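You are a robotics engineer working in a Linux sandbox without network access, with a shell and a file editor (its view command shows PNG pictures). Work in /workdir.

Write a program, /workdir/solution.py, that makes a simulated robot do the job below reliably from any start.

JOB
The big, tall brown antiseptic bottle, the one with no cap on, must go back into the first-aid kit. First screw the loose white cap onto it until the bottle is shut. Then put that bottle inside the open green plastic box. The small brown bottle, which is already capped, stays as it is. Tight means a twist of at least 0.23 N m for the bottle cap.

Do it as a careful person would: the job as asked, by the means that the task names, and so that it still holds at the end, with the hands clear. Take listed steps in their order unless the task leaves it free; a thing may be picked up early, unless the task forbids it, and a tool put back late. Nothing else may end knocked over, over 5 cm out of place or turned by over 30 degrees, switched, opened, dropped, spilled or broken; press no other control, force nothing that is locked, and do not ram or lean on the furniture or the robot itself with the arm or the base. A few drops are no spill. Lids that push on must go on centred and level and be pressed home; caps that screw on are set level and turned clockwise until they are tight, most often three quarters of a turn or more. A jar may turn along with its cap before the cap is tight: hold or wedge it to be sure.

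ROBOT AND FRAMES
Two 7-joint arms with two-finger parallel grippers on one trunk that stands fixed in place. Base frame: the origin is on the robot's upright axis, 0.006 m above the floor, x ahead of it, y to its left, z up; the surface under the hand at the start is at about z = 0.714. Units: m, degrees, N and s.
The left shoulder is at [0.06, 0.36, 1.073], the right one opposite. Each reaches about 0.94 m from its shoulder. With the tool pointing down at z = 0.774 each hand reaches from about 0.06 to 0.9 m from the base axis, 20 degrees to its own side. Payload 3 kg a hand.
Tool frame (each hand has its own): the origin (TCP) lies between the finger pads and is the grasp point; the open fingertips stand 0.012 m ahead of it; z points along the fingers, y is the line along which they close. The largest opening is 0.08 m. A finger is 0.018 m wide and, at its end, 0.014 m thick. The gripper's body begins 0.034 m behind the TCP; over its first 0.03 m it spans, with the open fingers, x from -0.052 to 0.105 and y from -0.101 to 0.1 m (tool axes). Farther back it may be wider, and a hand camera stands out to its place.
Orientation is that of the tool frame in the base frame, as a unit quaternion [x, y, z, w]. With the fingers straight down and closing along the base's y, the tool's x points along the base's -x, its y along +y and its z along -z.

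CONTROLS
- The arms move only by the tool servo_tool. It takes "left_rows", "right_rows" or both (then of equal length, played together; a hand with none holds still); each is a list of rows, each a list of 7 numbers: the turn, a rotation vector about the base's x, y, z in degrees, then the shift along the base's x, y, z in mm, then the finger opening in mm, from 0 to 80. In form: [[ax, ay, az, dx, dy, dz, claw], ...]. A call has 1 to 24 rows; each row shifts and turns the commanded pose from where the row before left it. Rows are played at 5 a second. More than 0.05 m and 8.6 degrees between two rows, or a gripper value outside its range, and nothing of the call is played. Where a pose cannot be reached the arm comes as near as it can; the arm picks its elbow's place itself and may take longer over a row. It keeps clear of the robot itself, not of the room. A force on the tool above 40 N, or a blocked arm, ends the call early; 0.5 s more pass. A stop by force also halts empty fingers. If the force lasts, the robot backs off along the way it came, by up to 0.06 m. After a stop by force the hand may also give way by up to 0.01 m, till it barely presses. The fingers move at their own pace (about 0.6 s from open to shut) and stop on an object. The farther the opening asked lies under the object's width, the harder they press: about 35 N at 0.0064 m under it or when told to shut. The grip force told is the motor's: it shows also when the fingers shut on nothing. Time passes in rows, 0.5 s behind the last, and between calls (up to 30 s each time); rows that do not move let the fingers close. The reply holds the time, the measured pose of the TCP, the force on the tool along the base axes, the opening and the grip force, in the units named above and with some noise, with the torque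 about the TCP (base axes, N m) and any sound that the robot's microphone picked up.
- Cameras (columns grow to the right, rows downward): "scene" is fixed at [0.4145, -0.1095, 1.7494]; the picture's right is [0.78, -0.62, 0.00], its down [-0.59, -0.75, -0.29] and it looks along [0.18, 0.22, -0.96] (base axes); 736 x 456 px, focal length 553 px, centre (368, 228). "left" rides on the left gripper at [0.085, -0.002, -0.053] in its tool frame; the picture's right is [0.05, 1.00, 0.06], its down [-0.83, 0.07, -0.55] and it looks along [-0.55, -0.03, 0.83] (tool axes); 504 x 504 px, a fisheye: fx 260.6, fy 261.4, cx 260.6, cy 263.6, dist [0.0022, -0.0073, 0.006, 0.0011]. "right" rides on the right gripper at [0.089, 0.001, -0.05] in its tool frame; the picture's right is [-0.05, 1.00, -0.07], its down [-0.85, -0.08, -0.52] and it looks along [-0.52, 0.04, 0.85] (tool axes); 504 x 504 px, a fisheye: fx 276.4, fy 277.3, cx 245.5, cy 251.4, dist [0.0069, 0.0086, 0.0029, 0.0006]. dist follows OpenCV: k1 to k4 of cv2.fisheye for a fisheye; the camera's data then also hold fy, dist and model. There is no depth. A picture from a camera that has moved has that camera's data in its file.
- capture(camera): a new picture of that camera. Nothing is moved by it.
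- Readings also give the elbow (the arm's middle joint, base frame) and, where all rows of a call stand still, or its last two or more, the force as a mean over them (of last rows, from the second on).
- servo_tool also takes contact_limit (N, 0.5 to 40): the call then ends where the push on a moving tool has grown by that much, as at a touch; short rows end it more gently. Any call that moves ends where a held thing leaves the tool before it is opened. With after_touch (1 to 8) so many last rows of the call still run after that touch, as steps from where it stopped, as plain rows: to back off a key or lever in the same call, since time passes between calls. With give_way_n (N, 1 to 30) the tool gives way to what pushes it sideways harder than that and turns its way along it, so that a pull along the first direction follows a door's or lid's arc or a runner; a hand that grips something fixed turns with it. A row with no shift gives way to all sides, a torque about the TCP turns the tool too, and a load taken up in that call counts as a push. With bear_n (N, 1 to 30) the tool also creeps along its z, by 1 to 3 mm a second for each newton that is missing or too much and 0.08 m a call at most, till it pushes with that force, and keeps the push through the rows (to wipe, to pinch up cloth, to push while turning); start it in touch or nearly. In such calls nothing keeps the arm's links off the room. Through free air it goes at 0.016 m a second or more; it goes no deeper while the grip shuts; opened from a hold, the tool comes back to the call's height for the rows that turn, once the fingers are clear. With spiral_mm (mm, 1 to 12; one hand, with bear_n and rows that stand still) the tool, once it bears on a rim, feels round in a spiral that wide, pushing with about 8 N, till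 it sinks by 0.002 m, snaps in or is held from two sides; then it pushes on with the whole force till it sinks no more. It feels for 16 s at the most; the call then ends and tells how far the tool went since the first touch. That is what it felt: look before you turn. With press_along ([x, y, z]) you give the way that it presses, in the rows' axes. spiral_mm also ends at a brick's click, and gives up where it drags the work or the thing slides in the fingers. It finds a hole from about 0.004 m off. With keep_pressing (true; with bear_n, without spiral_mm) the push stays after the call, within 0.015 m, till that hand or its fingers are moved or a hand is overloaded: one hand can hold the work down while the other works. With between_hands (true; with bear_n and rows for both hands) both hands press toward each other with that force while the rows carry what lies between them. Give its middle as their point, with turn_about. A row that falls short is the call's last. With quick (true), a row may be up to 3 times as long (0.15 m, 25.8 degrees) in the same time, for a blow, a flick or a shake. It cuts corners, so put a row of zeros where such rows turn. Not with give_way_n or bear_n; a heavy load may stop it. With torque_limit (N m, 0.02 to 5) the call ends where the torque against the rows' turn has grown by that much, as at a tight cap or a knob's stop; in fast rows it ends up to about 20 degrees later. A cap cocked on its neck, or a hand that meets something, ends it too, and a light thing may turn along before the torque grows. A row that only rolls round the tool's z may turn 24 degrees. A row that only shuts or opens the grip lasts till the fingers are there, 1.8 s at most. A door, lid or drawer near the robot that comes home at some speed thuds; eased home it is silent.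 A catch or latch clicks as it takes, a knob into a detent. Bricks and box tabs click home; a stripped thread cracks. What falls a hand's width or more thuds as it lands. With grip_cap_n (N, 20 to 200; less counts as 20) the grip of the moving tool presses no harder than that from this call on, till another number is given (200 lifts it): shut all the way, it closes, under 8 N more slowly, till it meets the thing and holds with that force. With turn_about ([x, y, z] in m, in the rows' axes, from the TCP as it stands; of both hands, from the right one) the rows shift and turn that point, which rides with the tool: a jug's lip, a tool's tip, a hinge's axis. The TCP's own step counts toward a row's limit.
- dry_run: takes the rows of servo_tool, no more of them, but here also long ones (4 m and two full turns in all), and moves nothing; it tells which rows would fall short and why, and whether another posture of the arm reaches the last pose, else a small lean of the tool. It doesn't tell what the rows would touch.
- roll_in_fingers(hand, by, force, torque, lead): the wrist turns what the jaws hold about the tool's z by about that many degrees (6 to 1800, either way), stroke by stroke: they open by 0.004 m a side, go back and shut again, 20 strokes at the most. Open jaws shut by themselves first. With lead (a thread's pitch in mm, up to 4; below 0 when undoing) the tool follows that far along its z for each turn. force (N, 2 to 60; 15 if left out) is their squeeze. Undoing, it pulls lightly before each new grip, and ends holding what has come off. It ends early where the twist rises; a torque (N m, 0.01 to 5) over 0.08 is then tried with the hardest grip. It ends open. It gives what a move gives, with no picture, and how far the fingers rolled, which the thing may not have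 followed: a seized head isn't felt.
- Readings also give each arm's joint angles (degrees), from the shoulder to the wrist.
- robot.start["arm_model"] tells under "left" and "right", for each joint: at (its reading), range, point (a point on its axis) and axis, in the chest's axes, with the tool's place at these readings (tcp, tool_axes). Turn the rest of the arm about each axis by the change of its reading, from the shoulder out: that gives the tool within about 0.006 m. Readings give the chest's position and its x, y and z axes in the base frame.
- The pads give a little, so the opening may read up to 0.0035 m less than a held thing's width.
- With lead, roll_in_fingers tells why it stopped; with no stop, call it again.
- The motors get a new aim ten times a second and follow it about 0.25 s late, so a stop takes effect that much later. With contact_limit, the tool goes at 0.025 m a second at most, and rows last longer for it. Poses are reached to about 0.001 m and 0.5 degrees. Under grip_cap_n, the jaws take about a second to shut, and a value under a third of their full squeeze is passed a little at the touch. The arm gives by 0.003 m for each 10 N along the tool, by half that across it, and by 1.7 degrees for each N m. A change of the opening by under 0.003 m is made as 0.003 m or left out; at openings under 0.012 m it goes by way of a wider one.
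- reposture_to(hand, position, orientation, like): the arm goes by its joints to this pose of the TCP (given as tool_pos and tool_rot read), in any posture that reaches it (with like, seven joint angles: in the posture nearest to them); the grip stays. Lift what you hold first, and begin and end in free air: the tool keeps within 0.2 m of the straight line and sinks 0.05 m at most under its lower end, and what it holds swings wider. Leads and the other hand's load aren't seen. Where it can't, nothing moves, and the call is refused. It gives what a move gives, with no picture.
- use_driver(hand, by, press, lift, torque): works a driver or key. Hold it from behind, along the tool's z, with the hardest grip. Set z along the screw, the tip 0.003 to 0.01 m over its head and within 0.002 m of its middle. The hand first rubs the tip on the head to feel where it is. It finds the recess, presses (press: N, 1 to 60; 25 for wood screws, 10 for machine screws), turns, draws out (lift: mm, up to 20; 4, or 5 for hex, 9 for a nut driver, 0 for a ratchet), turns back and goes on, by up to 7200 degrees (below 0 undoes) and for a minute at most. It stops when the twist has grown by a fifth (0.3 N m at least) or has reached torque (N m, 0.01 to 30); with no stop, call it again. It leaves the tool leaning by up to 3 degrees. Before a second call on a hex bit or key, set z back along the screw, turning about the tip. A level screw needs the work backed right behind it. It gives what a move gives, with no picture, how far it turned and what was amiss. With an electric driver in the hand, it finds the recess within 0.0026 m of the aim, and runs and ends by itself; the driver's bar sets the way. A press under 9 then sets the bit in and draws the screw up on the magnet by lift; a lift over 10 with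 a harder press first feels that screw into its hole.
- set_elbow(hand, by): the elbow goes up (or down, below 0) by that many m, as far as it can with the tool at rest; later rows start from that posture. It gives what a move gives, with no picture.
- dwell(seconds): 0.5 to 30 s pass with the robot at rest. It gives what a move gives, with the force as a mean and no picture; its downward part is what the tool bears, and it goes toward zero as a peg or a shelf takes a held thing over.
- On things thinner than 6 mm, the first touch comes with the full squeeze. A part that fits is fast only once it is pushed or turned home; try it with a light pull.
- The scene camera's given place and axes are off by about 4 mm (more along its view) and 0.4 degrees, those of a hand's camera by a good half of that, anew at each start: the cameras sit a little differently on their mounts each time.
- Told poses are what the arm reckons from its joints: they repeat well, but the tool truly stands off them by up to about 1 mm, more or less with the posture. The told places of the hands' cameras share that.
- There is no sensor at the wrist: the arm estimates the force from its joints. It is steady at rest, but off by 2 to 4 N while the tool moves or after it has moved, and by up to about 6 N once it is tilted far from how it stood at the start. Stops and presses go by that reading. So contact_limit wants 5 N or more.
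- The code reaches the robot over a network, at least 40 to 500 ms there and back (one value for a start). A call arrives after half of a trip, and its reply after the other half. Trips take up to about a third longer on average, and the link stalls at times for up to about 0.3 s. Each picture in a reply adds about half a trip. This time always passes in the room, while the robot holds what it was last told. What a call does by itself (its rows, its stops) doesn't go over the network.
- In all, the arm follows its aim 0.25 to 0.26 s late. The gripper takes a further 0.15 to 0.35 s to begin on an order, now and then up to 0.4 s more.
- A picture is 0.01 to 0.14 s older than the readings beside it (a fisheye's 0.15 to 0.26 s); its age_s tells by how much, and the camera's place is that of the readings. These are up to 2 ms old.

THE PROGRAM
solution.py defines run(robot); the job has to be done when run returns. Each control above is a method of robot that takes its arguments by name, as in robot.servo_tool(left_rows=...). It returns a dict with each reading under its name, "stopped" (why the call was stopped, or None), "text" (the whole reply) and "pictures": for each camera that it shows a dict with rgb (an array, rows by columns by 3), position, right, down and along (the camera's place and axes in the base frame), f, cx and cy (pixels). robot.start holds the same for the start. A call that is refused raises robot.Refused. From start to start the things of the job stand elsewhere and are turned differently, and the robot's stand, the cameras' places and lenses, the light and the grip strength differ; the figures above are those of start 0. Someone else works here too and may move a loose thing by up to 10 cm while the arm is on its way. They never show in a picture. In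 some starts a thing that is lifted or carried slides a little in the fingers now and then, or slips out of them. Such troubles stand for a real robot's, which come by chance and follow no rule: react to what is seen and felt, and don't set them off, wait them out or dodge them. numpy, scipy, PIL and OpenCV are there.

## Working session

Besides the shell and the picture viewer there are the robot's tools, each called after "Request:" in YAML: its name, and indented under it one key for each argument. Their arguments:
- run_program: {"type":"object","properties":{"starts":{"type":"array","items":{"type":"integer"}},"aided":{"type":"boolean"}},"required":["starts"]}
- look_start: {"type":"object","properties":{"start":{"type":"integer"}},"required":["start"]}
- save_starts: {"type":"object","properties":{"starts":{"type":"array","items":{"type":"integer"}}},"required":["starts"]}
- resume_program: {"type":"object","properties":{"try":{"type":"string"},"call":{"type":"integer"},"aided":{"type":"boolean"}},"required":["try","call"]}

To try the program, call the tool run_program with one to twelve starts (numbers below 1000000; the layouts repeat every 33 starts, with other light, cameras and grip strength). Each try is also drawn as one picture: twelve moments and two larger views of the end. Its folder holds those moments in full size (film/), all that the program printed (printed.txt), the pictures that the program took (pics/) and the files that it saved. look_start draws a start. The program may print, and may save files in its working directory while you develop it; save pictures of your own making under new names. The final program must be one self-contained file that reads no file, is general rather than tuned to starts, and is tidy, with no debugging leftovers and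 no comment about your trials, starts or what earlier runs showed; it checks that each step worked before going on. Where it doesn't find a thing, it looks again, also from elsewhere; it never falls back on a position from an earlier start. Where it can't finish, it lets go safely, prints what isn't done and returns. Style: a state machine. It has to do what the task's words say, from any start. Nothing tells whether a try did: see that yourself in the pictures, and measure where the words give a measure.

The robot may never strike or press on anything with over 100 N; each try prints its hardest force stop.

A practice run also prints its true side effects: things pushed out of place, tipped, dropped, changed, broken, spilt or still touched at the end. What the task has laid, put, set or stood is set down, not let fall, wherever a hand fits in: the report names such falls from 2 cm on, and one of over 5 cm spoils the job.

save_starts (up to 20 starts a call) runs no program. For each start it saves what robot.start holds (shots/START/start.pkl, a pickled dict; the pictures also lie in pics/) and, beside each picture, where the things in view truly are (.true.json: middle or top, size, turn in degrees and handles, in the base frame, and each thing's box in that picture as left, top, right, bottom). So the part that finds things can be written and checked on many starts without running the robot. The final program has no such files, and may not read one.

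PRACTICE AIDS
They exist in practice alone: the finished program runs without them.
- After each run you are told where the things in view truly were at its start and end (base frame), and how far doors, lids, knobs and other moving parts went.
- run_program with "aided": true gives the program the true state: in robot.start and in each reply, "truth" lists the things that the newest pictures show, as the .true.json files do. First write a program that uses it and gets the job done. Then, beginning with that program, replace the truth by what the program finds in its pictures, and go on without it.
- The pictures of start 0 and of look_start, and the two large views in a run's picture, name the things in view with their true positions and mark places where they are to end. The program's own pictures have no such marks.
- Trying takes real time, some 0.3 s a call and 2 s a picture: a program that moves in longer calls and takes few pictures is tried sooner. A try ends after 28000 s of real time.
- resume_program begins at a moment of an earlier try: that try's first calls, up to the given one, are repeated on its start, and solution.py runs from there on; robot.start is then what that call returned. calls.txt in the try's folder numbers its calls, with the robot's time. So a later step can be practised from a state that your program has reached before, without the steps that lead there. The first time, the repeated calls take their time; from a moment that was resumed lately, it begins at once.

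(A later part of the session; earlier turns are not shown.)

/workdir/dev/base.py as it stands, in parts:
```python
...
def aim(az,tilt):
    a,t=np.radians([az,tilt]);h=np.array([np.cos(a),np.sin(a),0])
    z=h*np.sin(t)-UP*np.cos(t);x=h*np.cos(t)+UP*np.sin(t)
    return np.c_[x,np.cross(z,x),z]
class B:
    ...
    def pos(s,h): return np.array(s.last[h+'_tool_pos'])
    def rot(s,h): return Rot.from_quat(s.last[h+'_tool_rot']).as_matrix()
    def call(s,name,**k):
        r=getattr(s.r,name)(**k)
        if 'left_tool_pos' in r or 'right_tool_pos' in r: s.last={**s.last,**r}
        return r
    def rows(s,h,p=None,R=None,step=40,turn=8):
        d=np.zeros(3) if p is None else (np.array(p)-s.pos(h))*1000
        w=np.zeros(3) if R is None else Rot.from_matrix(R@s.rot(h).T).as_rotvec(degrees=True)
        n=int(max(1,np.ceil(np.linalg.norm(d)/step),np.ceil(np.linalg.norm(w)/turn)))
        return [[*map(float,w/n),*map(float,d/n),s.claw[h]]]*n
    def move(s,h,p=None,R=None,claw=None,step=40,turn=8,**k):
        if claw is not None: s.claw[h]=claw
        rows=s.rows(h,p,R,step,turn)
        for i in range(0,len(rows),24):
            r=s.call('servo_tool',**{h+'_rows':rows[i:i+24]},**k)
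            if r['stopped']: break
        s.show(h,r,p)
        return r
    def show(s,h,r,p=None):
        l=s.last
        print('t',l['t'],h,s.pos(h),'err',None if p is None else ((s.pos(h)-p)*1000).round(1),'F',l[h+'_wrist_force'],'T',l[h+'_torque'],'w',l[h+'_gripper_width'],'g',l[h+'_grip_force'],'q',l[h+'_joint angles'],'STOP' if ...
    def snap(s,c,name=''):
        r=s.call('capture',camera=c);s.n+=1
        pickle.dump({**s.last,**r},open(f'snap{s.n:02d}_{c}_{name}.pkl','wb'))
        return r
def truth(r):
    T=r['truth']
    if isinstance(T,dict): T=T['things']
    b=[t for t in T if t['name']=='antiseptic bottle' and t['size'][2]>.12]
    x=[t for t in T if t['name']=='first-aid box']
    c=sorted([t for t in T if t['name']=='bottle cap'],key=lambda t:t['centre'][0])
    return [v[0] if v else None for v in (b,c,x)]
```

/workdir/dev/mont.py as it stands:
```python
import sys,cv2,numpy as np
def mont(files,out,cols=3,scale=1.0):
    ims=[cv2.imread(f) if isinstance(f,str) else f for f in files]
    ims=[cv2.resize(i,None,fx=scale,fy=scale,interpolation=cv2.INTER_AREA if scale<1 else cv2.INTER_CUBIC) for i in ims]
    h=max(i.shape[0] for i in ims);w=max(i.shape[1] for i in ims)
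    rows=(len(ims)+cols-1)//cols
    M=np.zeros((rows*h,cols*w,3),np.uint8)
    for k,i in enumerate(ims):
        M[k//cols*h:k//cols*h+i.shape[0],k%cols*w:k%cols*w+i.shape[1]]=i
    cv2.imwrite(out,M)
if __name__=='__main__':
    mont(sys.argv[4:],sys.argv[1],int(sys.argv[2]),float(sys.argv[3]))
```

View /workdir/dev/m1.png

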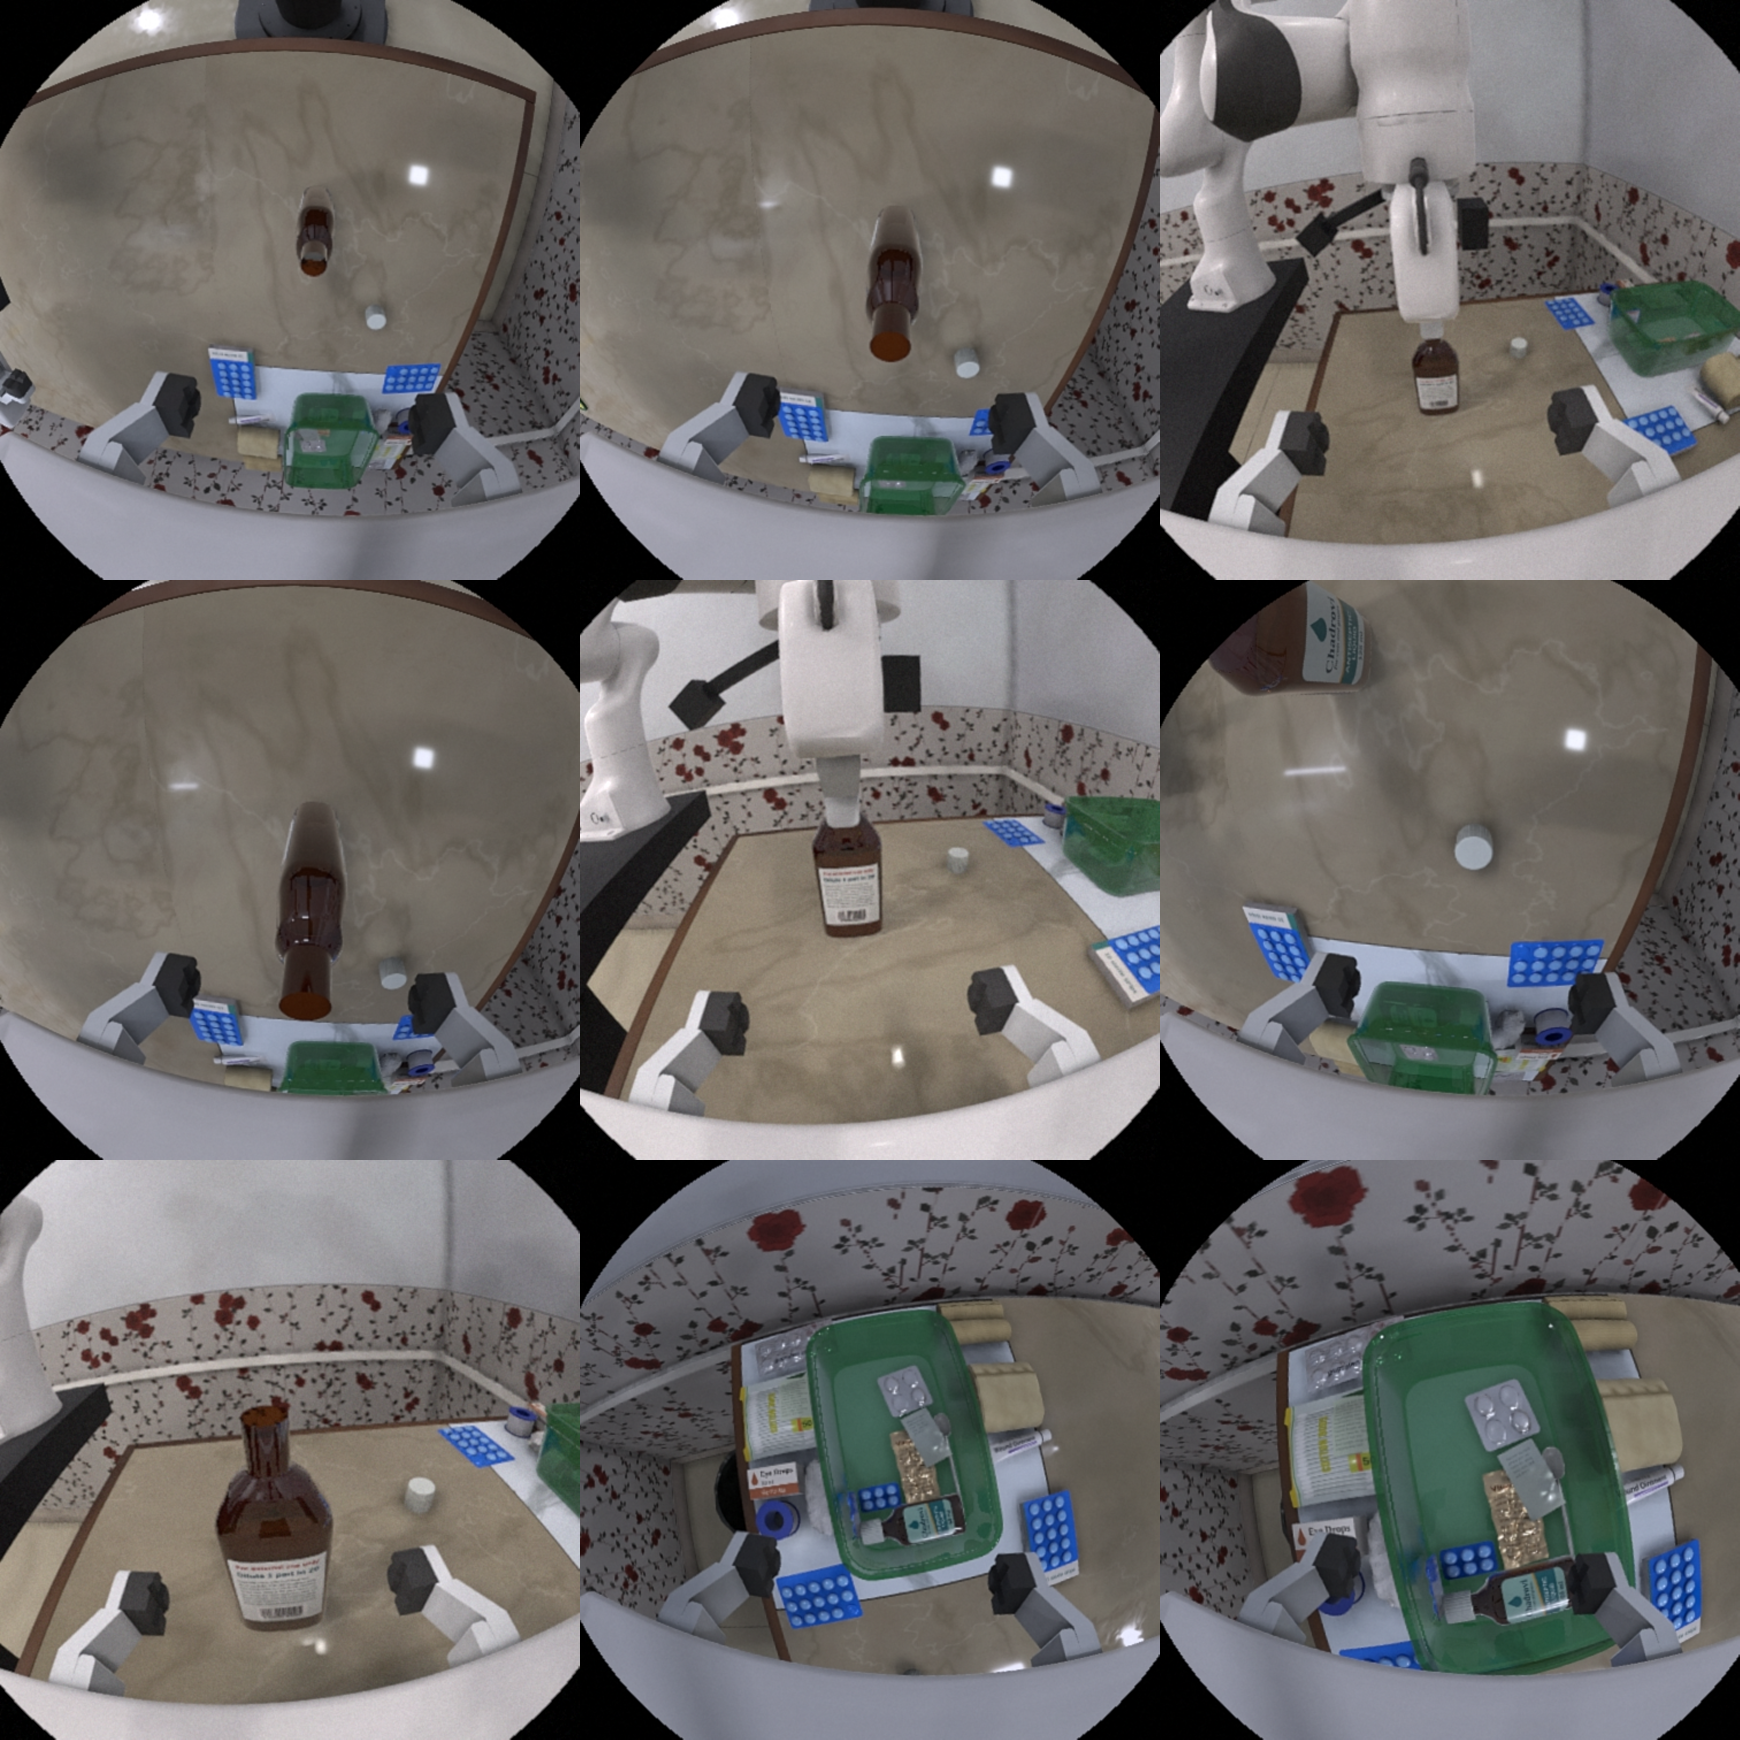

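View /workdir/runs/003_start0/film.png

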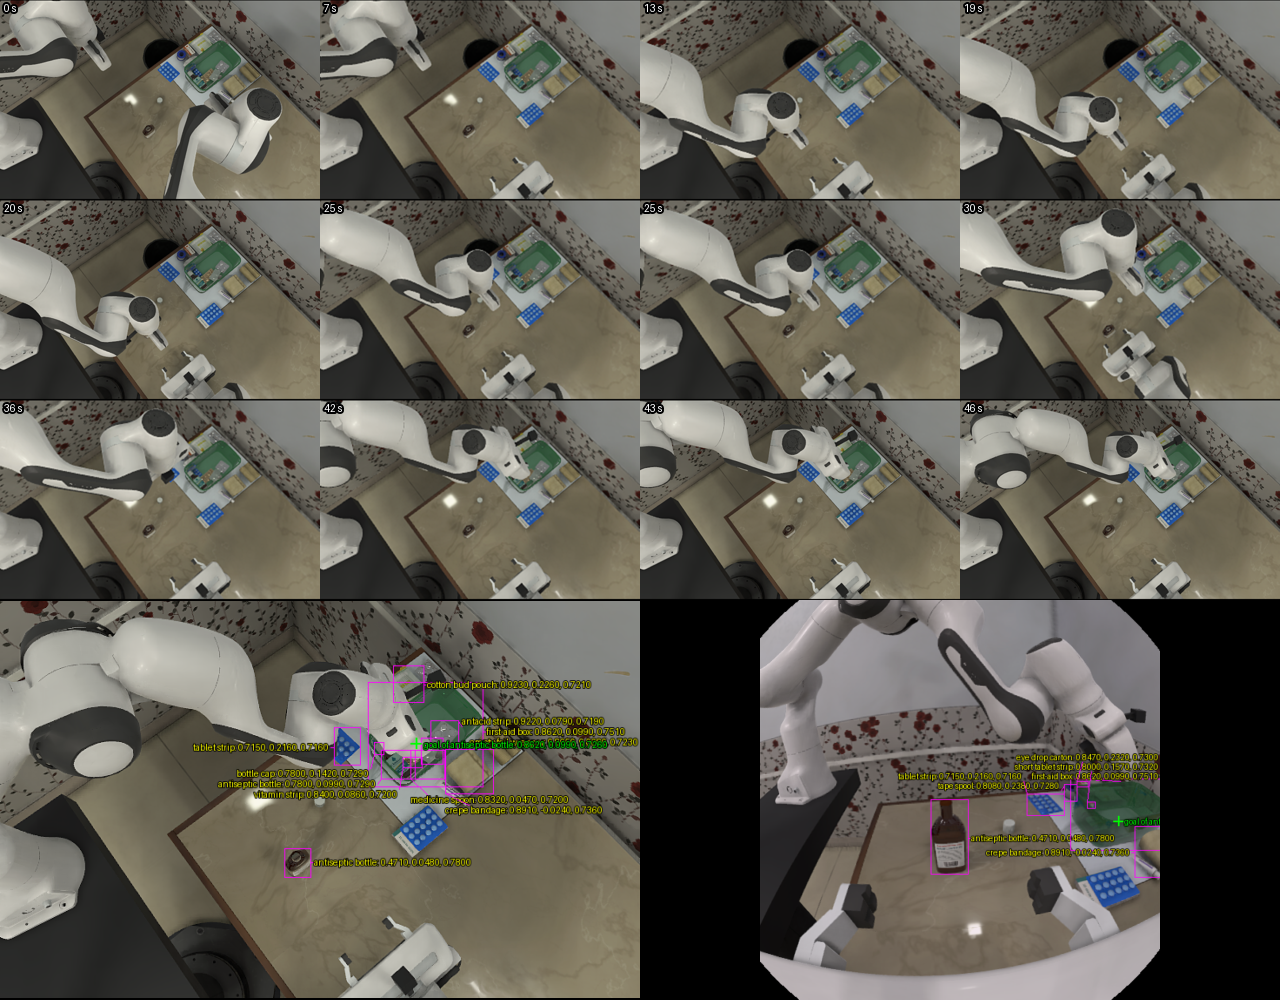

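```bash
cd /workdir; python3 - <<'E'
import pickle,numpy as np
from scipy.spatial.transform import Rotation as Rot
np.set_printoptions(precision=3,suppress=True,linewidth=200)
A=[]
for s in range(40):
    st=pickle.load(open(f'shots/{s}/start.pkl','rb'))
    for h in('left','right'):
        R=Rot.from_quat(st[h+'_tool_rot']).as_matrix();p=st['pictures'][h]
        A.append(np.r_[R.T@(p['position']-st[h+'_tool_pos']),R.T@p['along'],p['f'],p['cx'],p['cy'],p['rgb'].shape[0],st[h+'_tool_rot']])
A=np.array(A);print(A.min(0));print(A.mean(0));print(A.max(0))
E
cat > dev/e2.py <<'E'
def run(robot):
    b=B(robot)
    bo,ca,bx=truth(robot.start)
    tz=bo['foot_top_z'][0]
    def T(c='scene',n=''):
        r=b.snap(c,n);print(n,[(t['centre'],t['yaw'],t['tilt']) if t else None for t in truth(r)[:2]])
    W=np.array([.46,-.08,tz])
    b.move('right',[.47,-.33,1.0],aim(180,0))
    b.move('right',[.46,-.28,.95],aim(270,-60))
    P=np.array(bo['centre']);P[2]=tz+.122
    b.move('left',P+[0,0,.15],aim(180,0))
    b.move('left',P,claw=50);b.move('left',P)
    b.move('left',claw=0);T('left','gripped')
    b.move('left',P+[0,0,.01],step=5)
    r=b.call('dwell',seconds=1);b.show('left',r)
    b.move('left',W+[0,0,.132],aim(90,0),step=15,turn=6);T('left','carried')
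    b.move('left',W+[0,0,.115],step=3,contact_limit=6);T('left','down')
    b.move('left',claw=50);T('left','open')
    b.move('left',W+[0,0,.2])
    R=aim(270,-60);H=W+[0,-.012,.078]
    b.move('right',H-R[:,2]*.06,R);T('right','pre')
    b.move('right',H,R,step=10,contact_limit=8);b.move('right',H,R)
    b.move('right',claw=0);T('right','held');T('left','held')
    for az in (90,50,130,0,180):
        r=b.call('dry_run',left_rows=b.rows('left',W+[0,0,.125],aim(az,0)));print(az,r['text'])
    b.move('left',W+[0,0,.13],step=10,contact_limit=8);T('left','near');T()
    b.move('left',W+[0,0,.25])
    b.move('left',W+[-.1,0,.2],aim(0,0)@np.eye(3) if 0 else aim(180,-25));T('left','look')
    C=np.array(ca['centre']);C[2]=tz+.017
    b.move('left',C+[0,0,.2],aim(90,0));b.move('left',C+[0,0,.05]);T('left','cap5')
    b.move('left',C,step=10);b.move('left',C);T('left','cap0');b.move('left',claw=0);T('left','capgrip')
    b.move('left',C+[0,0,.17]);b.move('left',W+[0,0,.187]);b.move('left',W+[0,0,.155]);b.move('left',W+[0,0,.155]);T('left','above')
E
cat dev/base.py dev/e2.py > solution.py
```

```text
[  0.083  -0.005  -0.055  -0.63   -0.069   0.774 247.8   236.9   236.9   504.     -0.002   1.     -0.001  -0.001]
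[  0.088   0.     -0.052  -0.567  -0.003   0.821 265.446 252.791 252.264 504.      0.      1.      0.     -0.   ]
[  0.095   0.007  -0.048  -0.497   0.071   0.867 291.5   267.1   267.1   504.      0.002   1.      0.002   0.003]
```

Request:
run_program:
  starts: [0]
  aided: true

```text
start 0: the program ran to its end; ended at 77 s after 47 calls; force stops 0; side effects: antiseptic big is still touched; antiseptic big/cap is still touched; picture: runs/004_start0/film.png
truly, at the start (base frame, m): antiseptic bottle middle [0.471, 0.048, 0.78], turned 180.0 degrees; first-aid box middle [0.862, 0.099, 0.751], turned -89.0 degrees; tablet strip middle [0.732, -0.057, 0.727], turned -90.0 degrees; plaster pack middle [0.722, -0.056, 0.719], turned -90.0 degrees; tube cap middle [0.843, -0.071, 0.724], turned 6.0 degrees; ointment tube middle [0.839, -0.034, 0.719], turned 6.0 degrees; antiseptic bottle middle [0.78, 0.099, 0.729], turned 1.0 degrees; crepe bandage middle [0.891, -0.024, 0.736]; bottle cap middle [0.594, 0.131, 0.724], turned -101.0 degrees; medicine spoon middle [0.832, 0.047, 0.72], turned -88.0 degrees; vitamin strip middle [0.84, 0.086, 0.72], turned -89.0 degrees; empty foil wrapper middle [0.865, 0.068, 0.723], its own corners [[0.833, 0.075, 0.723], [0.842, 0.045, 0.723], [0.898, 0.062, 0.722], [0.889, 0.092, 0.722]], 100% lying open; bottle cap middle [0.78, 0.142, 0.729], turned 1.0 degrees; tablet strip middle [0.715, 0.216, 0.716], turned 5.0 degrees; cut tablet strip middle [0.812, 0.129, 0.719], turned -89.0 degrees; short tablet strip middle [0.8, 0.157, 0.732], turned 90.0 degrees
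truly, at the end (base frame, m): antiseptic bottle middle [0.46, -0.079, 0.78], turned 90.0 degrees; first-aid box middle [0.862, 0.099, 0.751], turned -89.0 degrees; bottle cap middle [0.46, -0.078, 0.862], turned -96.0 degrees; plaster pack middle [0.722, -0.056, 0.719], turned -90.0 degrees; tablet strip middle [0.732, -0.057, 0.727], turned -90.0 degrees; antiseptic bottle middle [0.78, 0.099, 0.729], turned 1.0 degrees; tube cap middle [0.843, -0.071, 0.724], turned 6.0 degrees; ointment tube middle [0.839, -0.034, 0.719], turned 6.0 degrees; bottle cap middle [0.78, 0.142, 0.729], turned 1.0 degrees; tablet strip middle [0.715, 0.216, 0.716], turned 5.0 degrees; medicine spoon middle [0.832, 0.047, 0.72], turned -88.0 degrees; cut tablet strip middle [0.812, 0.129, 0.719], turned -89.0 degrees; vitamin strip middle [0.84, 0.086, 0.72], turned -89.0 degrees; short tablet strip middle [0.8, 0.157, 0.732], turned 90.0 degrees; empty foil wrapper middle [0.865, 0.068, 0.723], its own corners [[0.833, 0.075, 0.723], [0.842, 0.045, 0.723], [0.898, 0.062, 0.722], [0.889, 0.092, 0.722]], 100% lying open; crepe bandage middle [0.891, -0.024, 0.736]
truly, parts that move: left bench drawer slides from 0 (shut) to 330 (open) mm: 0 at the start, 0 to 0 on the way, 0 at the end
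7.3 left [ 0.4597 -0.0797  0.8436] err [-0.3  0.3 -0.4] F [0.2, 1.4, 1.4] T [-0.02, -0.05, -0.02] w 0.05 g 0.1 q [12.2, 33.4, 36.0, 116.3, -30.1, 39.7, -22.3]   []
near [([0.46, -0.079, 0.78], 90.0, 1), ([0.594, 0.131, 0.724], -101.0, 0)]
 [([0.46, -0.079, 0.78], 90.0, 1), ([0.594, 0.131, 0.724], -101.0, 0)]
t 50.6 left [ 0.4602 -0.0803  0.9646] err [ 0.2 -0.3  0.6] F [0.4, -0.5, -0.2] T [0.11, 0.08, -0.05] w 0.05 g 0.0 q [5.8, 20.4, 44.5, 115.0, -17.9, 51.5, -30.0]   []
t 54.2 left [ 0.3593 -0.08    0.9145] err [-0.7  0.   0.5] F [0.7, 1.3, -1.5] T [-0.13, -0.14, -0.02] w 0.05 g 0.0 q [32.4, 9.7, 25.7, 135.4, -51.6, 32.8, 100.7]   []
look [([0.46, -0.079, 0.78], 90.0, 1), ([0.594, 0.131, 0.724], -101.0, 0)]
t 58.4 left [0.5947 0.1304 0.9315] err [ 0.7 -0.6  0.5] F [0.2, 1.2, 0.7] T [-0.12, 0.03, -0.07] w 0.05 g 0.1 q [-9.7, 19.2, 34.0, 119.1, -15.0, 46.0, -56.7]   []
t 60.2 left [0.5941 0.1312 0.7808] err [ 0.1  0.2 -0.2] F [-0.3, 1.5, 1.4] T [-0.19, -0.12, 0.15] w 0.05 g 0.0 q [-1.8, 36.8, 23.6, 117.8, -28.2, 31.0, -48.0]   []
cap5 [([0.46, -0.079, 0.78], 90.0, 1), ([0.594, 0.131, 0.724], -101.0, 0)]
t 63.2 left [0.5935 0.1315 0.7304] err [-0.5  0.5 -0.6] F [2.2, 1.3, -0.2] T [-0.05, 0.2, -0.01] w 0.05 g 0.0 q [1.2, 43.4, 19.8, 115.1, -31.3, 26.9, -45.8]   []
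t 64.5 left [0.5942 0.1309 0.7305] err [ 0.2 -0.1 -0.5] F [1.2, 1.4, 0.1] T [-0.07, 0.07, -0.02] w 0.05 g 0.1 q [1.3, 43.5, 19.8, 114.9, -31.3, 27.0, -45.8]   []
cap0 [([0.461, -0.079, 0.78], 90.0, 1), ([0.594, 0.131, 0.724], -101.0, 0)]
t 67.4 left [0.5943 0.131  0.731 ] err None F [1.5, 0.9, 0.2] T [-0.01, 0.06, -0.07] w 0.0224 g 35.2 q [1.3, 43.4, 19.8, 115.0, -31.3, 27.0, -45.8]   []
capgrip [([0.46, -0.079, 0.78], 90.0, 1), ([0.594, 0.131, 0.724], -101.0, 0)]
t 70.3 left [0.5935 0.1316 0.9009] err [-0.5  0.6 -0.1] F [0.7, 0.4, -0.5] T [0.01, 0.07, -0.11] w 0.0224 g 35.5 q [-8.1, 22.1, 32.0, 120.0, -17.4, 42.6, -55.1]   []
t 72.8 left [ 0.4601 -0.0807  0.9009] err [ 0.1 -0.7 -0.1] F [1.4, 1.8, 0.4] T [-0.18, 0.09, -0.1] w 0.0224 g 34.7 q [13.6, 25.5, 35.6, 116.4, -21.1, 44.6, -28.2]   []
t 74.1 left [ 0.4595 -0.0803  0.8695] err [-0.5 -0.3  0.5] F [0.8, 0.9, -0.3] T [0.04, 0.11, -0.16] w 0.0224 g 35.2 q [13.6, 29.4, 35.0, 116.6, -25.3, 41.6, -25.7]   []
t 75.5 left [ 0.4603 -0.0788  0.8683] err [ 0.3  1.2 -0.7] F [0.2, 1.8, -0.1] T [-0.15, -0.01, -0.02] w 0.0224 g 35.1 q [13.6, 29.5, 34.9, 116.7, -25.3, 41.5, -25.8]   []
above [([0.46, -0.079, 0.78], 90.0, 1), ([0.46, -0.078, 0.861], -96.0, 0)]
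```

```bash
cd /workdir/runs/004_start0; head -32 printed.txt | cut -c1-210; python3 ../../dev/mont.py ../../dev/m1.png 4 0.8 $(ls pics/*left.png pics/*right.png | grep -v 000_ | sort | sed -n '1p;4p;5p;7p;9p;10p;12p;13p')
```

```text
t 2.3 right [ 0.4693 -0.33    0.9999] err [-0.7  0.  -0.1] F [1.0, 2.0, 0.8] T [-0.33, 0.21, -0.09] w 0.08 g 0.0 q [7.1, -18.3, -3.0, 149.7, -1.1, 48.4, 4.9]   []
t 6.3 right [ 0.4607 -0.28    0.9495] err [ 0.7  0.  -0.5] F [-0.6, -1.5, -0.7] T [0.06, -0.15, 0.39] w 0.08 g 0.0 q [73.5, -14.2, -83.1, 149.3, 55.5, 59.3, -139.5]   []
t 8.9 left [0.471  0.0473 0.9857] err [ 0.  -0.7 -0.3] F [0.2, 1.2, 0.2] T [-0.09, 0.08, -0.18] w 0.08 g 0.2 q [11.7, 1.1, 25.6, 130.8, -0.8, 48.3, 37.9]   []
t 10.8 left [0.4701 0.0489 0.837 ] err [-0.9  0.9  1. ] F [0.3, 0.8, 0.9] T [-0.04, 0.05, -0.08] w 0.05 g 0.2 q [15.1, 19.7, 20.6, 134.0, -14.5, 28.3, 47.4]   []
t 12.0 left [0.4722 0.0478 0.8358] err [ 1.2 -0.2 -0.2] F [0.1, 1.9, -0.2] T [-0.22, 0.04, -0.07] w 0.05 g 0.1 q [15.3, 20.1, 20.4, 133.6, -14.6, 28.3, 47.5]   []
t 13.6 left [0.4721 0.0479 0.836 ] err None F [0.1, 1.4, 0.4] T [-0.17, 0.03, -0.08] w 0.0172 g 35.3 q [15.3, 20.0, 20.4, 133.7, -14.6, 28.2, 47.5]   []
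gripped [([0.471, 0.048, 0.78], 180.0, 0), ([0.594, 0.131, 0.724], -101.0, 0)]
t 16.1 left [0.4699 0.048  0.8452] err [-1.1  0.  -0.8] F [0.1, 1.0, -1.9] T [-0.01, -0.04, -0.27] w 0.0172 g 34.7 q [14.8, 18.5, 21.1, 134.1, -13.5, 29.3, 46.8]   []
t 18.2 left [0.4701 0.048  0.8453] err None F [0.0, 1.0, -1.8] T [-0.02, -0.03, -0.25] w 0.0172 g 35.3 q [14.8, 18.5, 21.1, 134.1, -13.5, 29.3, 46.8]   []
t 22.3 left [ 0.4606 -0.0792  0.8455] err [ 0.6  0.8 -0.5] F [-0.3, 2.1, -1.3] T [-0.27, 0.17, -0.05] w 0.0172 g 34.4 q [11.4, 33.4, 36.8, 116.2, -30.4, 40.1, -22.3]   []
carried [([0.46, -0.078, 0.789], 90.0, 0), ([0.594, 0.131, 0.724], -101.0, 0)]
t 25.1 left [ 0.4601 -0.0804  0.8361] err [ 0.1 -0.4  7.1] F [0.4, 1.2, -0.3] T [-0.18, 0.08, 0.01] w 0.0172 g 34.9 q [12.3, 34.5, 35.8, 115.9, -31.3, 39.3, -21.5] STOP stopped in row 6 (left hand): the force o
down [([0.46, -0.08, 0.78], 90.0, 0), ([0.594, 0.131, 0.724], -101.0, 0)]
t 27.6 left [ 0.4595 -0.0796  0.836 ] err None F [0.2, 1.3, -0.8] T [-0.23, 0.05, -0.03] w 0.05 g 0.1 q [12.2, 34.4, 35.9, 116.1, -31.2, 39.2, -21.5]   []
open [([0.459, -0.079, 0.78], 90.0, 0), ([0.594, 0.131, 0.724], -101.0, 0)]
t 29.8 left [ 0.4612 -0.08    0.9135] err [ 1.2  0.  -0.5] F [0.5, 0.8, -0.1] T [-0.05, 0.04, -0.17] w 0.05 g 0.0 q [7.7, 25.9, 41.9, 116.2, -23.5, 46.3, -26.5]   []
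t 31.9 right [ 0.4596 -0.1438  0.8214] err [-0.4  0.2 -0.6] F [-1.1, -1.7, -0.6] T [0.17, -0.26, 0.32] w 0.08 g 0.1 q [127.5, -43.6, -117.2, 144.5, 67.4, 24.2, -153.6]   []
pre [([0.459, -0.079, 0.78], 90.0, 0), ([0.594, 0.131, 0.724], -101.0, 0)]
t 36.1 right [ 0.4597 -0.0926  0.7923] err [-0.3 -0.6  0.3] F [-0.8, -2.1, -1.8] T [0.25, -0.09, 0.23] w 0.08 g 0.0 q [136.1, -54.0, -118.3, 139.0, 72.6, 14.9, -159.2]   []
t 37.4 right [ 0.4607 -0.0917  0.7924] err [0.7 0.3 0.4] F [-1.3, -1.5, -2.0] T [0.2, -0.19, 0.28] w 0.08 g 0.1 q [136.3, -54.1, -118.6, 138.8, 71.8, 15.5, -159.1]   []
t 39.2 right [ 0.4608 -0.0918  0.7924] err None F [-1.1, -1.5, -1.8] T [0.24, -0.25, 0.29] w 0.0292 g 34.9 q [136.3, -54.1, -118.6, 138.8, 71.9, 15.4, -159.2]   []
held [([0.461, -0.079, 0.78], 90.0, 1), ([0.594, 0.131, 0.724], -101.0, 0)]
held [([0.461, -0.079, 0.78], 90.0, 1), ([0.594, 0.131, 0.724], -101.0, 0)]
90 every row is in reach
50 every row is in reach
130 every row is in reach
0 left hand would fall short: row 7, 8, 9, 10, 11, 12 (row 7: the arm would meet the other arm; short by 0.006 m and 8.0 degrees; another posture of the arm reaches the last pose)
180 left hand would fall short: row 10, 11, 12 (row 10: the arm would meet the other arm; short by 0.003 m and 4.0 degrees; no clear posture reaches the last pose from here; it does with the tool turned by [-15
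t 47.3 left [ 0.4597 -0.0797  0.8436] err [-0.3  0.3 -0.4] F [0.2, 1.4, 1.4] T [-0.02, -0.05, -0.02] w 0.05 g 0.1 q [12.2, 33.4, 36.0, 116.3, -30.1, 39.7, -22.3]   []
near [([0.46, -0.079, 0.78], 90.0, 1), ([0.594, 0.131, 0.724], -101.0, 0)]
 [([0.46, -0.079, 0.78], 90.0, 1), ([0.594, 0.131, 0.724], -101.0, 0)]
t 50.6 left [ 0.4602 -0.0803  0.9646] err [ 0.2 -0.3  0.6] F [0.4, -0.5, -0.2] T [0.11, 0.08, -0.05] w 0.05 g 0.0 q [5.8, 20.4, 44.5, 115.0, -17.9, 51.5, -30.0]   []
```

View /workdir/dev/m1.png

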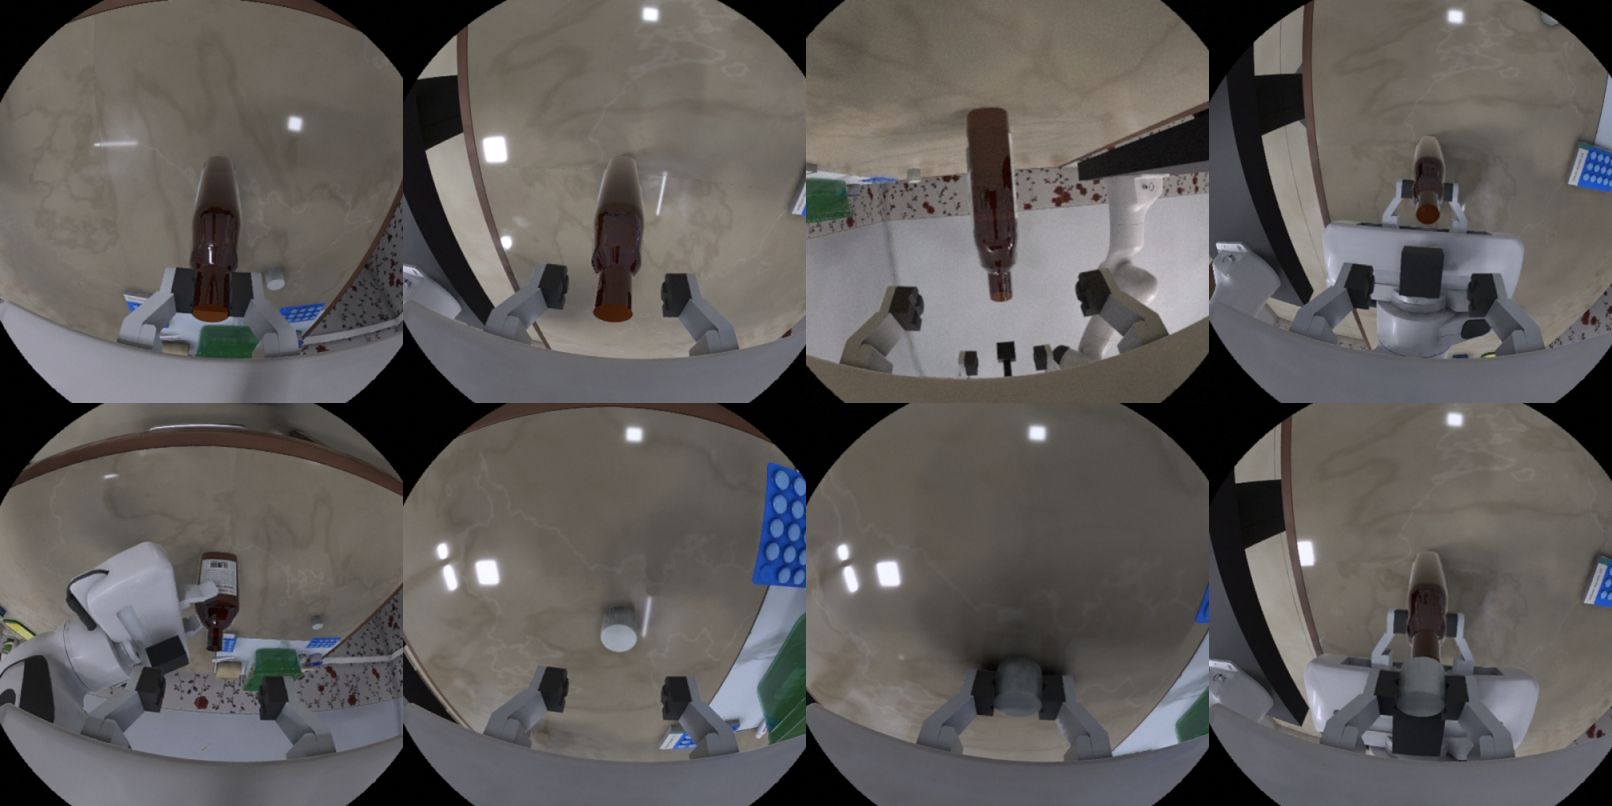

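```bash
cd /workdir; cat > dev/e3.py <<'E'
def run(robot):
    b=B(robot);tz=.714
    def T(c='left',n=''):
        r=b.snap(c,n);print(n,[(t['centre'],t['yaw'],t['tilt']) if t else None for t in truth(r)[:2]])
    b.show=lambda h,r,p=None: print(b.pos(h),'az',round(np.degrees(np.arctan2(*b.rot(h)[1::-1,0])),1),'F',b.last[h+'_wrist_force'],'T',b.last[h+'_torque'],'RF',b.last['right_wrist_force'],'RT',b.last['right_torque'],b.last[h+'_gripper_width'],b.last[h+'_grip_force'],r['stopped'] or '',{k:v for k,v in r.items() if not k.startswith(('left_','right_','chest','left j')) and k not in('text','t','truth','pictures','stopped')})
    def S(rows,**k):
        r=b.call('servo_tool',left_rows=rows,**k);b.show('left',r);return r
    S([[0,0,0,0,0,-2,0]]*16,contact_limit=6);T()
    S([[0,0,0,0,0,0,0]]*4,bear_n=6);T()
    for k in range(3):
        S([[0,0,-5,0,0,0,0]]*2,bear_n=5,torque_limit=.2)
    T()
    r=b.call('roll_in_fingers',hand='left',by=60,force=15,torque=.35,lead=3);b.show('left',r);T()
    r=b.call('roll_in_fingers',hand='left',by=120,force=15,torque=.35,lead=3);b.show('left',r);T()
    r=b.call('roll_in_fingers',hand='left',by=900,force=15,torque=.35,lead=3);b.show('left',r);T()
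E
cat dev/base.py dev/e3.py > solution.py
```

```text
(no output)
```

Request:
resume_program:
  try: "004_start0"
  call: 47
  aided: true

```text
start 0: the program ran to its end; ended at 172 s after 14 calls; force stops 1, the hardest at 40 N; side effects: antiseptic big is still touched; picture: runs/005_start0/film.png
truly, at the start (base frame, m): antiseptic bottle middle [0.471, 0.048, 0.78], turned 180.0 degrees; first-aid box middle [0.862, 0.099, 0.751], turned -89.0 degrees; tablet strip middle [0.732, -0.057, 0.727], turned -90.0 degrees; plaster pack middle [0.722, -0.056, 0.719], turned -90.0 degrees; tube cap middle [0.843, -0.071, 0.724], turned 6.0 degrees; ointment tube middle [0.839, -0.034, 0.719], turned 6.0 degrees; antiseptic bottle middle [0.78, 0.099, 0.729], turned 1.0 degrees; crepe bandage middle [0.891, -0.024, 0.736]; bottle cap middle [0.594, 0.131, 0.724], turned -101.0 degrees; medicine spoon middle [0.832, 0.047, 0.72], turned -88.0 degrees; vitamin strip middle [0.84, 0.086, 0.72], turned -89.0 degrees; empty foil wrapper middle [0.865, 0.068, 0.723], its own corners [[0.833, 0.075, 0.723], [0.842, 0.045, 0.723], [0.898, 0.062, 0.722], [0.889, 0.092, 0.722]], 100% lying open; bottle cap middle [0.78, 0.142, 0.729], turned 1.0 degrees; tablet strip middle [0.715, 0.216, 0.716], turned 5.0 degrees; cut tablet strip middle [0.812, 0.129, 0.719], turned -89.0 degrees; short tablet strip middle [0.8, 0.157, 0.732], turned 90.0 degrees
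truly, at the end (base frame, m): antiseptic bottle middle [0.461, -0.079, 0.781], turned 90.0 degrees; first-aid box middle [0.862, 0.099, 0.751], turned -89.0 degrees; bottle cap middle [0.461, -0.079, 0.84], turned -122.0 degrees; plaster pack middle [0.722, -0.056, 0.719], turned -90.0 degrees; tablet strip middle [0.732, -0.057, 0.727], turned -90.0 degrees; antiseptic bottle middle [0.78, 0.099, 0.729], turned 1.0 degrees; tube cap middle [0.843, -0.071, 0.724], turned 6.0 degrees; ointment tube middle [0.839, -0.034, 0.719], turned 6.0 degrees; bottle cap middle [0.78, 0.142, 0.729], turned 1.0 degrees; tablet strip middle [0.715, 0.216, 0.716], turned 5.0 degrees; medicine spoon middle [0.832, 0.047, 0.72], turned -88.0 degrees; cut tablet strip middle [0.812, 0.129, 0.719], turned -89.0 degrees; vitamin strip middle [0.84, 0.086, 0.72], turned -89.0 degrees; short tablet strip middle [0.8, 0.157, 0.732], turned 90.0 degrees; empty foil wrapper middle [0.865, 0.068, 0.723], its own corners [[0.833, 0.075, 0.723], [0.842, 0.045, 0.723], [0.898, 0.062, 0.722], [0.889, 0.092, 0.722]], 100% lying open; crepe bandage middle [0.891, -0.024, 0.736]
[ 0.4603 -0.0791  0.8632] az 89.8 F [0.9, 1.1, 0.3] T [0.03, 0.01, 0.1] RF [-0.3, -0.7, -1.9] RT [0.15, -0.06, 0.38] 0.0224 35.0 stopped in row 5 (left hand): the force on the tool changed by as much as was asked; the commanded pose now lies on the row's line, as far along as the tool got {'stopped in row 5 (left hand)': "the force on the tool changed by as much as was asked; the commanded pose now lies on the row's line, as far along as the tool got"}
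 [([0.46, -0.079, 0.78], 90.0, 1), ([0.461, -0.078, 0.857], -96.0, 0)]
[ 0.4605 -0.0794  0.8599] az 89.8 F [0.2, 1.2, -0.1] T [-0.09, -0.04, 0.2] RF [-0.7, -0.6, -2.6] RT [0.1, -0.04, 0.31] 0.0224 34.7  {}
 [([0.46, -0.079, 0.78], 90.0, 1), ([0.461, -0.079, 0.853], -96.0, 0)]
[ 0.4606 -0.0795  0.8571] az 79.9 F [-0.1, 2.0, -0.4] T [-0.15, -0.05, 0.06] RF [-0.6, -0.7, -1.8] RT [0.12, -0.04, 0.33] 0.0224 34.9  {}
[ 0.4604 -0.0799  0.8526] az 69.9 F [0.5, 1.9, 0.7] T [-0.19, 0.24, 0.05] RF [-0.3, -0.4, -2.6] RT [0.12, 0.01, 0.35] 0.0224 35.1  {}
[ 0.4605 -0.0797  0.85  ] az 59.8 F [-0.4, 1.6, 0.6] T [-0.25, 0.15, 0.0] RF [0.0, 0.0, -1.5] RT [-0.05, 0.16, 0.26] 0.0224 35.1  {}
 [([0.461, -0.079, 0.78], 90.0, 0), ([0.461, -0.079, 0.843], -126.0, 0)]
[ 0.4606 -0.076   0.8496] az -0.6 F [0.1, 8.8, 1.4] T [-0.3, -0.1, -0.03] RF [-0.1, -7.2, -1.2] RT [0.63, -0.01, 0.43] 0.0304 0.0 the force on the tool passed its limit at 40 N (the readings are from after the stop); the commanded pose is now the measured one {'stops so far': '1, the hardest at 40 N', 'fingers rolled': 60.0, 'strokes': 1}
 [([0.461, -0.08, 0.781], 90.0, 2), ([0.462, -0.078, 0.843], 175.0, 2)]
[ 0.4599 -0.076   0.8488] az -83.8 F [0.1, 0.9, 0.2] T [0.01, -0.03, -0.01] RF [-0.5, 0.5, -2.5] RT [0.07, -0.11, 0.4] 0.0358 0.0  {'stops so far': '1, the hardest at 40 N', 'fingers rolled': 120.0, 'strokes': 3}
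 [([0.461, -0.079, 0.781], 90.0, 1), ([0.461, -0.078, 0.841], 54.0, 1)]
[ 0.4606 -0.0787  0.8472] az -75.6 F [1.4, 1.9, -0.7] T [-0.17, 0.18, -0.05] RF [-2.0, -1.2, -2.5] RT [0.24, -0.12, 0.06] 0.0356 0.2 the twist at the wrist rose to the torque asked for {'stops so far': '1, the hardest at 40 N', 'fingers rolled': 165.0, 'strokes': 6}
 [([0.461, -0.079, 0.781], 90.0, 1), ([0.461, -0.079, 0.84], -122.0, 1)]
```

```bash
cd /workdir; cat > dev/e3.py <<'E'
def run(robot):
    b=B(robot);tz=.714
    def T(c='left',n=''):
        r=b.snap(c,n);print('   ',n,[(t['centre'],t['yaw'],t['tilt']) if t else None for t in truth(r)[:2]])
    b.show=lambda h,r,p=None: print(b.last['t'],b.pos(h),'az',round(np.degrees(np.arctan2(*b.rot(h)[1::-1,0])),1),'F',b.last[h+'_wrist_force'],'Tz',b.last[h+'_torque'][2],'RF',b.last['right_wrist_force'],'RTz',b.last['right_torque'][2],b.last[h+'_gripper_width'],(r['stopped'] or '')[:60],{k:v for k,v in r.items() if not k.startswith(('left_','right_','chest','left j','stopped')) and k not in('text','t','truth','pictures','stopped')})
    def S(rows,q=0,**k):
        r=b.call('servo_tool',left_rows=rows,**k)
        if not q: b.show('left',r)
        return r
    P=np.array([.4605,-.0797,.868])
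    for d in ([2,0],[0,2],[0,-2],[3.5,0],[0,3.5],[-4,-3]):
        print('offset',d)
        S(b.rows('left',[*b.pos('left')[:2],.868],step=5),1)
        S(b.rows('left',P+np.r_[d,0]/1000),1)
        S([[0]*7]*20,bear_n=6)
        S([[0]*7]*4,bear_n=10,spiral_mm=5);T()
    S([[0,0,8,0,0,0,0]]*5,bear_n=5);T()
    for k in range(7):
        r=S([[0,0,-4,0,0,0,0]]*20,bear_n=5,torque_limit=.3);T()
        if r['stopped']: break
        S([[0,0,0,0,0,0,32]]+[[0,0,20,0,0,0,32]]*4+[[0]*7],1)
    S([[0]*7]*4)
    for k in range(8):
        S([[0,0,-1,0,0,0,0]]*3)
    T()
E
cat dev/base.py dev/e3.py > solution.py
```

```text
(no output)
```

Request:
resume_program:
  try: "004_start0"
  call: 47
  aided: true

```text
start 0: the program ran to its end; ended at 237 s after 47 calls; force stops 0; side effects: antiseptic big/cap on the floor; antiseptic big is still touched; antiseptic big/cap was dropped, not set down; picture: runs/006_start0/film.png
truly, at the start (base frame, m): antiseptic bottle middle [0.471, 0.048, 0.78], turned 180.0 degrees; first-aid box middle [0.862, 0.099, 0.751], turned -89.0 degrees; tablet strip middle [0.732, -0.057, 0.727], turned -90.0 degrees; plaster pack middle [0.722, -0.056, 0.719], turned -90.0 degrees; tube cap middle [0.843, -0.071, 0.724], turned 6.0 degrees; ointment tube middle [0.839, -0.034, 0.719], turned 6.0 degrees; antiseptic bottle middle [0.78, 0.099, 0.729], turned 1.0 degrees; crepe bandage middle [0.891, -0.024, 0.736]; bottle cap middle [0.594, 0.131, 0.724], turned -101.0 degrees; medicine spoon middle [0.832, 0.047, 0.72], turned -88.0 degrees; vitamin strip middle [0.84, 0.086, 0.72], turned -89.0 degrees; empty foil wrapper middle [0.865, 0.068, 0.723], its own corners [[0.833, 0.075, 0.723], [0.842, 0.045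, 0.723], [0.898, 0.062, 0.722], [0.889, 0.092, 0.722]], 100% lying open; bottle cap middle [0.78, 0.142, 0.729], turned 1.0 degrees; tablet strip middle [0.715, 0.216, 0.716], turned 5.0 degrees; cut tablet strip middle [0.812, 0.129, 0.719], turned -89.0 degrees; short tablet strip middle [0.8, 0.157, 0.732], turned 90.0 degrees
truly, at the end (base frame, m): antiseptic bottle middle [0.462, -0.08, 0.78], turned 90.0 degrees; first-aid box middle [0.862, 0.099, 0.751], turned -89.0 degrees; plaster pack middle [0.722, -0.056, 0.719], turned -90.0 degrees; tablet strip middle [0.732, -0.057, 0.727], turned -90.0 degrees; antiseptic bottle middle [0.78, 0.099, 0.729], turned 1.0 degrees; tube cap middle [0.843, -0.071, 0.724], turned 6.0 degrees; ointment tube middle [0.839, -0.034, 0.719], turned 6.0 degrees; bottle cap middle [0.78, 0.142, 0.729], turned 1.0 degrees; tablet strip middle [0.715, 0.216, 0.716], turned 5.0 degrees; medicine spoon middle [0.832, 0.047, 0.72], turned -88.0 degrees; cut tablet strip middle [0.812, 0.129, 0.719], turned -89.0 degrees; vitamin strip middle [0.84, 0.086, 0.72], turned -89.0 degrees; short tablet strip middle [0.8, 0.157, 0.732], turned 90.0 degrees; crepe bandage middle [0.891, -0.024, 0.736]; empty foil wrapper middle [0.865, 0.068, 0.723], its own corners [[0.833, 0.075, 0.723], [0.842, 0.045, 0.723], [0.898, 0.062, 0.722], [0.889, 0.092, 0.722]], 100% lying open
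3 0.0224  {}
177.0 [ 0.4631 -0.0767  0.8505] az 88.9 F [0.7, 0.4, 1.1] Tz 0.0 RF [-1.0, 0.5, -1.2] RTz 0.07 0.0224 stopped in row 4 (left hand): it sank and bears again, or is {'the left tool went since the first touch': [0.0023, 0.0004, -0.0137]}
     [([0.461, -0.079, 0.781], 90.0, 3), ([0.463, -0.077, 0.844], -99.0, 3)]
offset [-4, -3]
185.9 [ 0.4565 -0.0835  0.8643] az 88.9 F [0.4, 2.2, 4.0] Tz -0.06 RF [-2.2, -1.9, -2.4] RTz -0.03 0.0224  {}
203.3 [ 0.4543 -0.0881  0.8636] az 88.8 F [4.0, 0.6, 6.4] Tz -0.16 RF [-3.3, -2.8, -4.4] RTz 0.37 0.0224  {'the left tool went since the first touch': [-0.0029, -0.0046, -0.0006]}
     [([0.461, -0.079, 0.78], 91.0, 0), ([0.454, -0.088, 0.857], -99.0, 2)]
206.1 [ 0.4536 -0.0877  0.8642] az 128.9 F [1.0, 1.3, 4.9] Tz -0.09 RF [-1.4, -1.8, -4.8] RTz 0.32 0.0224  {}
     [([0.462, -0.079, 0.78], 90.0, 1), ([0.453, -0.088, 0.857], -59.0, 3)]
213.6 [ 0.4544 -0.0862  0.8638] az 51.4 F [2.4, 6.0, 6.2] Tz -0.09 RF [-5.1, -7.5, -5.2] RTz 0.13 0.0224  {'left hand out of reach, approached as far as the arm can': "row 20 (row 20: the arm would meet the robot's body; short by 0.0 m and 2.0 degrees)"}
     [([0.461, -0.081, 0.78], 90.0, 1), ([0.454, -0.086, 0.857], -136.0, 2)]
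220.0 [ 0.4516 -0.0881  0.8589] az 118.1 F [0.9, 1.4, 0.8] Tz -0.08 RF [-0.5, -1.4, -2.0] RTz 0.36 0.0 stopped in row 4 (left hand): the torque grew by the amount  {}
     [([0.462, -0.08, 0.78], 90.0, 1), ([0.78, 0.142, 0.729], 1.0, 90)]
222.6 [ 0.4516 -0.0881  0.859 ] az 118.1 F [1.1, 1.1, 0.5] Tz -0.08 RF [-0.9, -1.0, -0.8] RTz 0.36 0.0  {}
224.3 [ 0.4516 -0.088   0.859 ] az 115.3 F [1.0, 0.6, -0.1] Tz -0.17 RF [-0.7, -1.3, -1.0] RTz 0.34 0.0  {}
226.0 [ 0.4516 -0.088   0.859 ] az 112.0 F [0.2, 0.2, -0.3] Tz -0.14 RF [-0.7, -1.4, -0.9] RTz 0.37 0.0  {}
227.7 [ 0.4516 -0.088   0.859 ] az 109.2 F [-0.6, 0.2, 0.9] Tz -0.17 RF [-0.7, -1.4, -1.0] RTz 0.37 0.0  {}
229.4 [ 0.4516 -0.088   0.859 ] az 106.1 F [-0.3, 2.4, 0.4] Tz -0.09 RF [-0.7, -1.4, -1.0] RTz 0.35 0.0  {}
231.1 [ 0.4513 -0.0881  0.8592] az 103.1 F [0.1, 2.0, -0.3] Tz -0.1 RF [-0.6, -1.3, -1.1] RTz 0.29 0.0  {}
232.9 [ 0.4512 -0.0882  0.8592] az 100.1 F [0.5, 1.5, 0.0] Tz -0.11 RF [-0.6, -1.4, -1.0] RTz 0.31 0.0  {}
234.6 [ 0.4512 -0.0882  0.8592] az 97.2 F [0.7, 0.0, -0.2] Tz -0.13 RF [-0.5, -1.5, -1.0] RTz 0.3 0.0  {}
236.2 [ 0.4512 -0.0882  0.8591] az 94.2 F [0.4, 1.1, 0.5] Tz -0.15 RF [-0.5, -1.4, -1.2] RTz 0.3 0.0  {}
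     [([0.462, -0.08, 0.78], 90.0, 1), ([0.78, 0.142, 0.729], 1.0, 90)]
```

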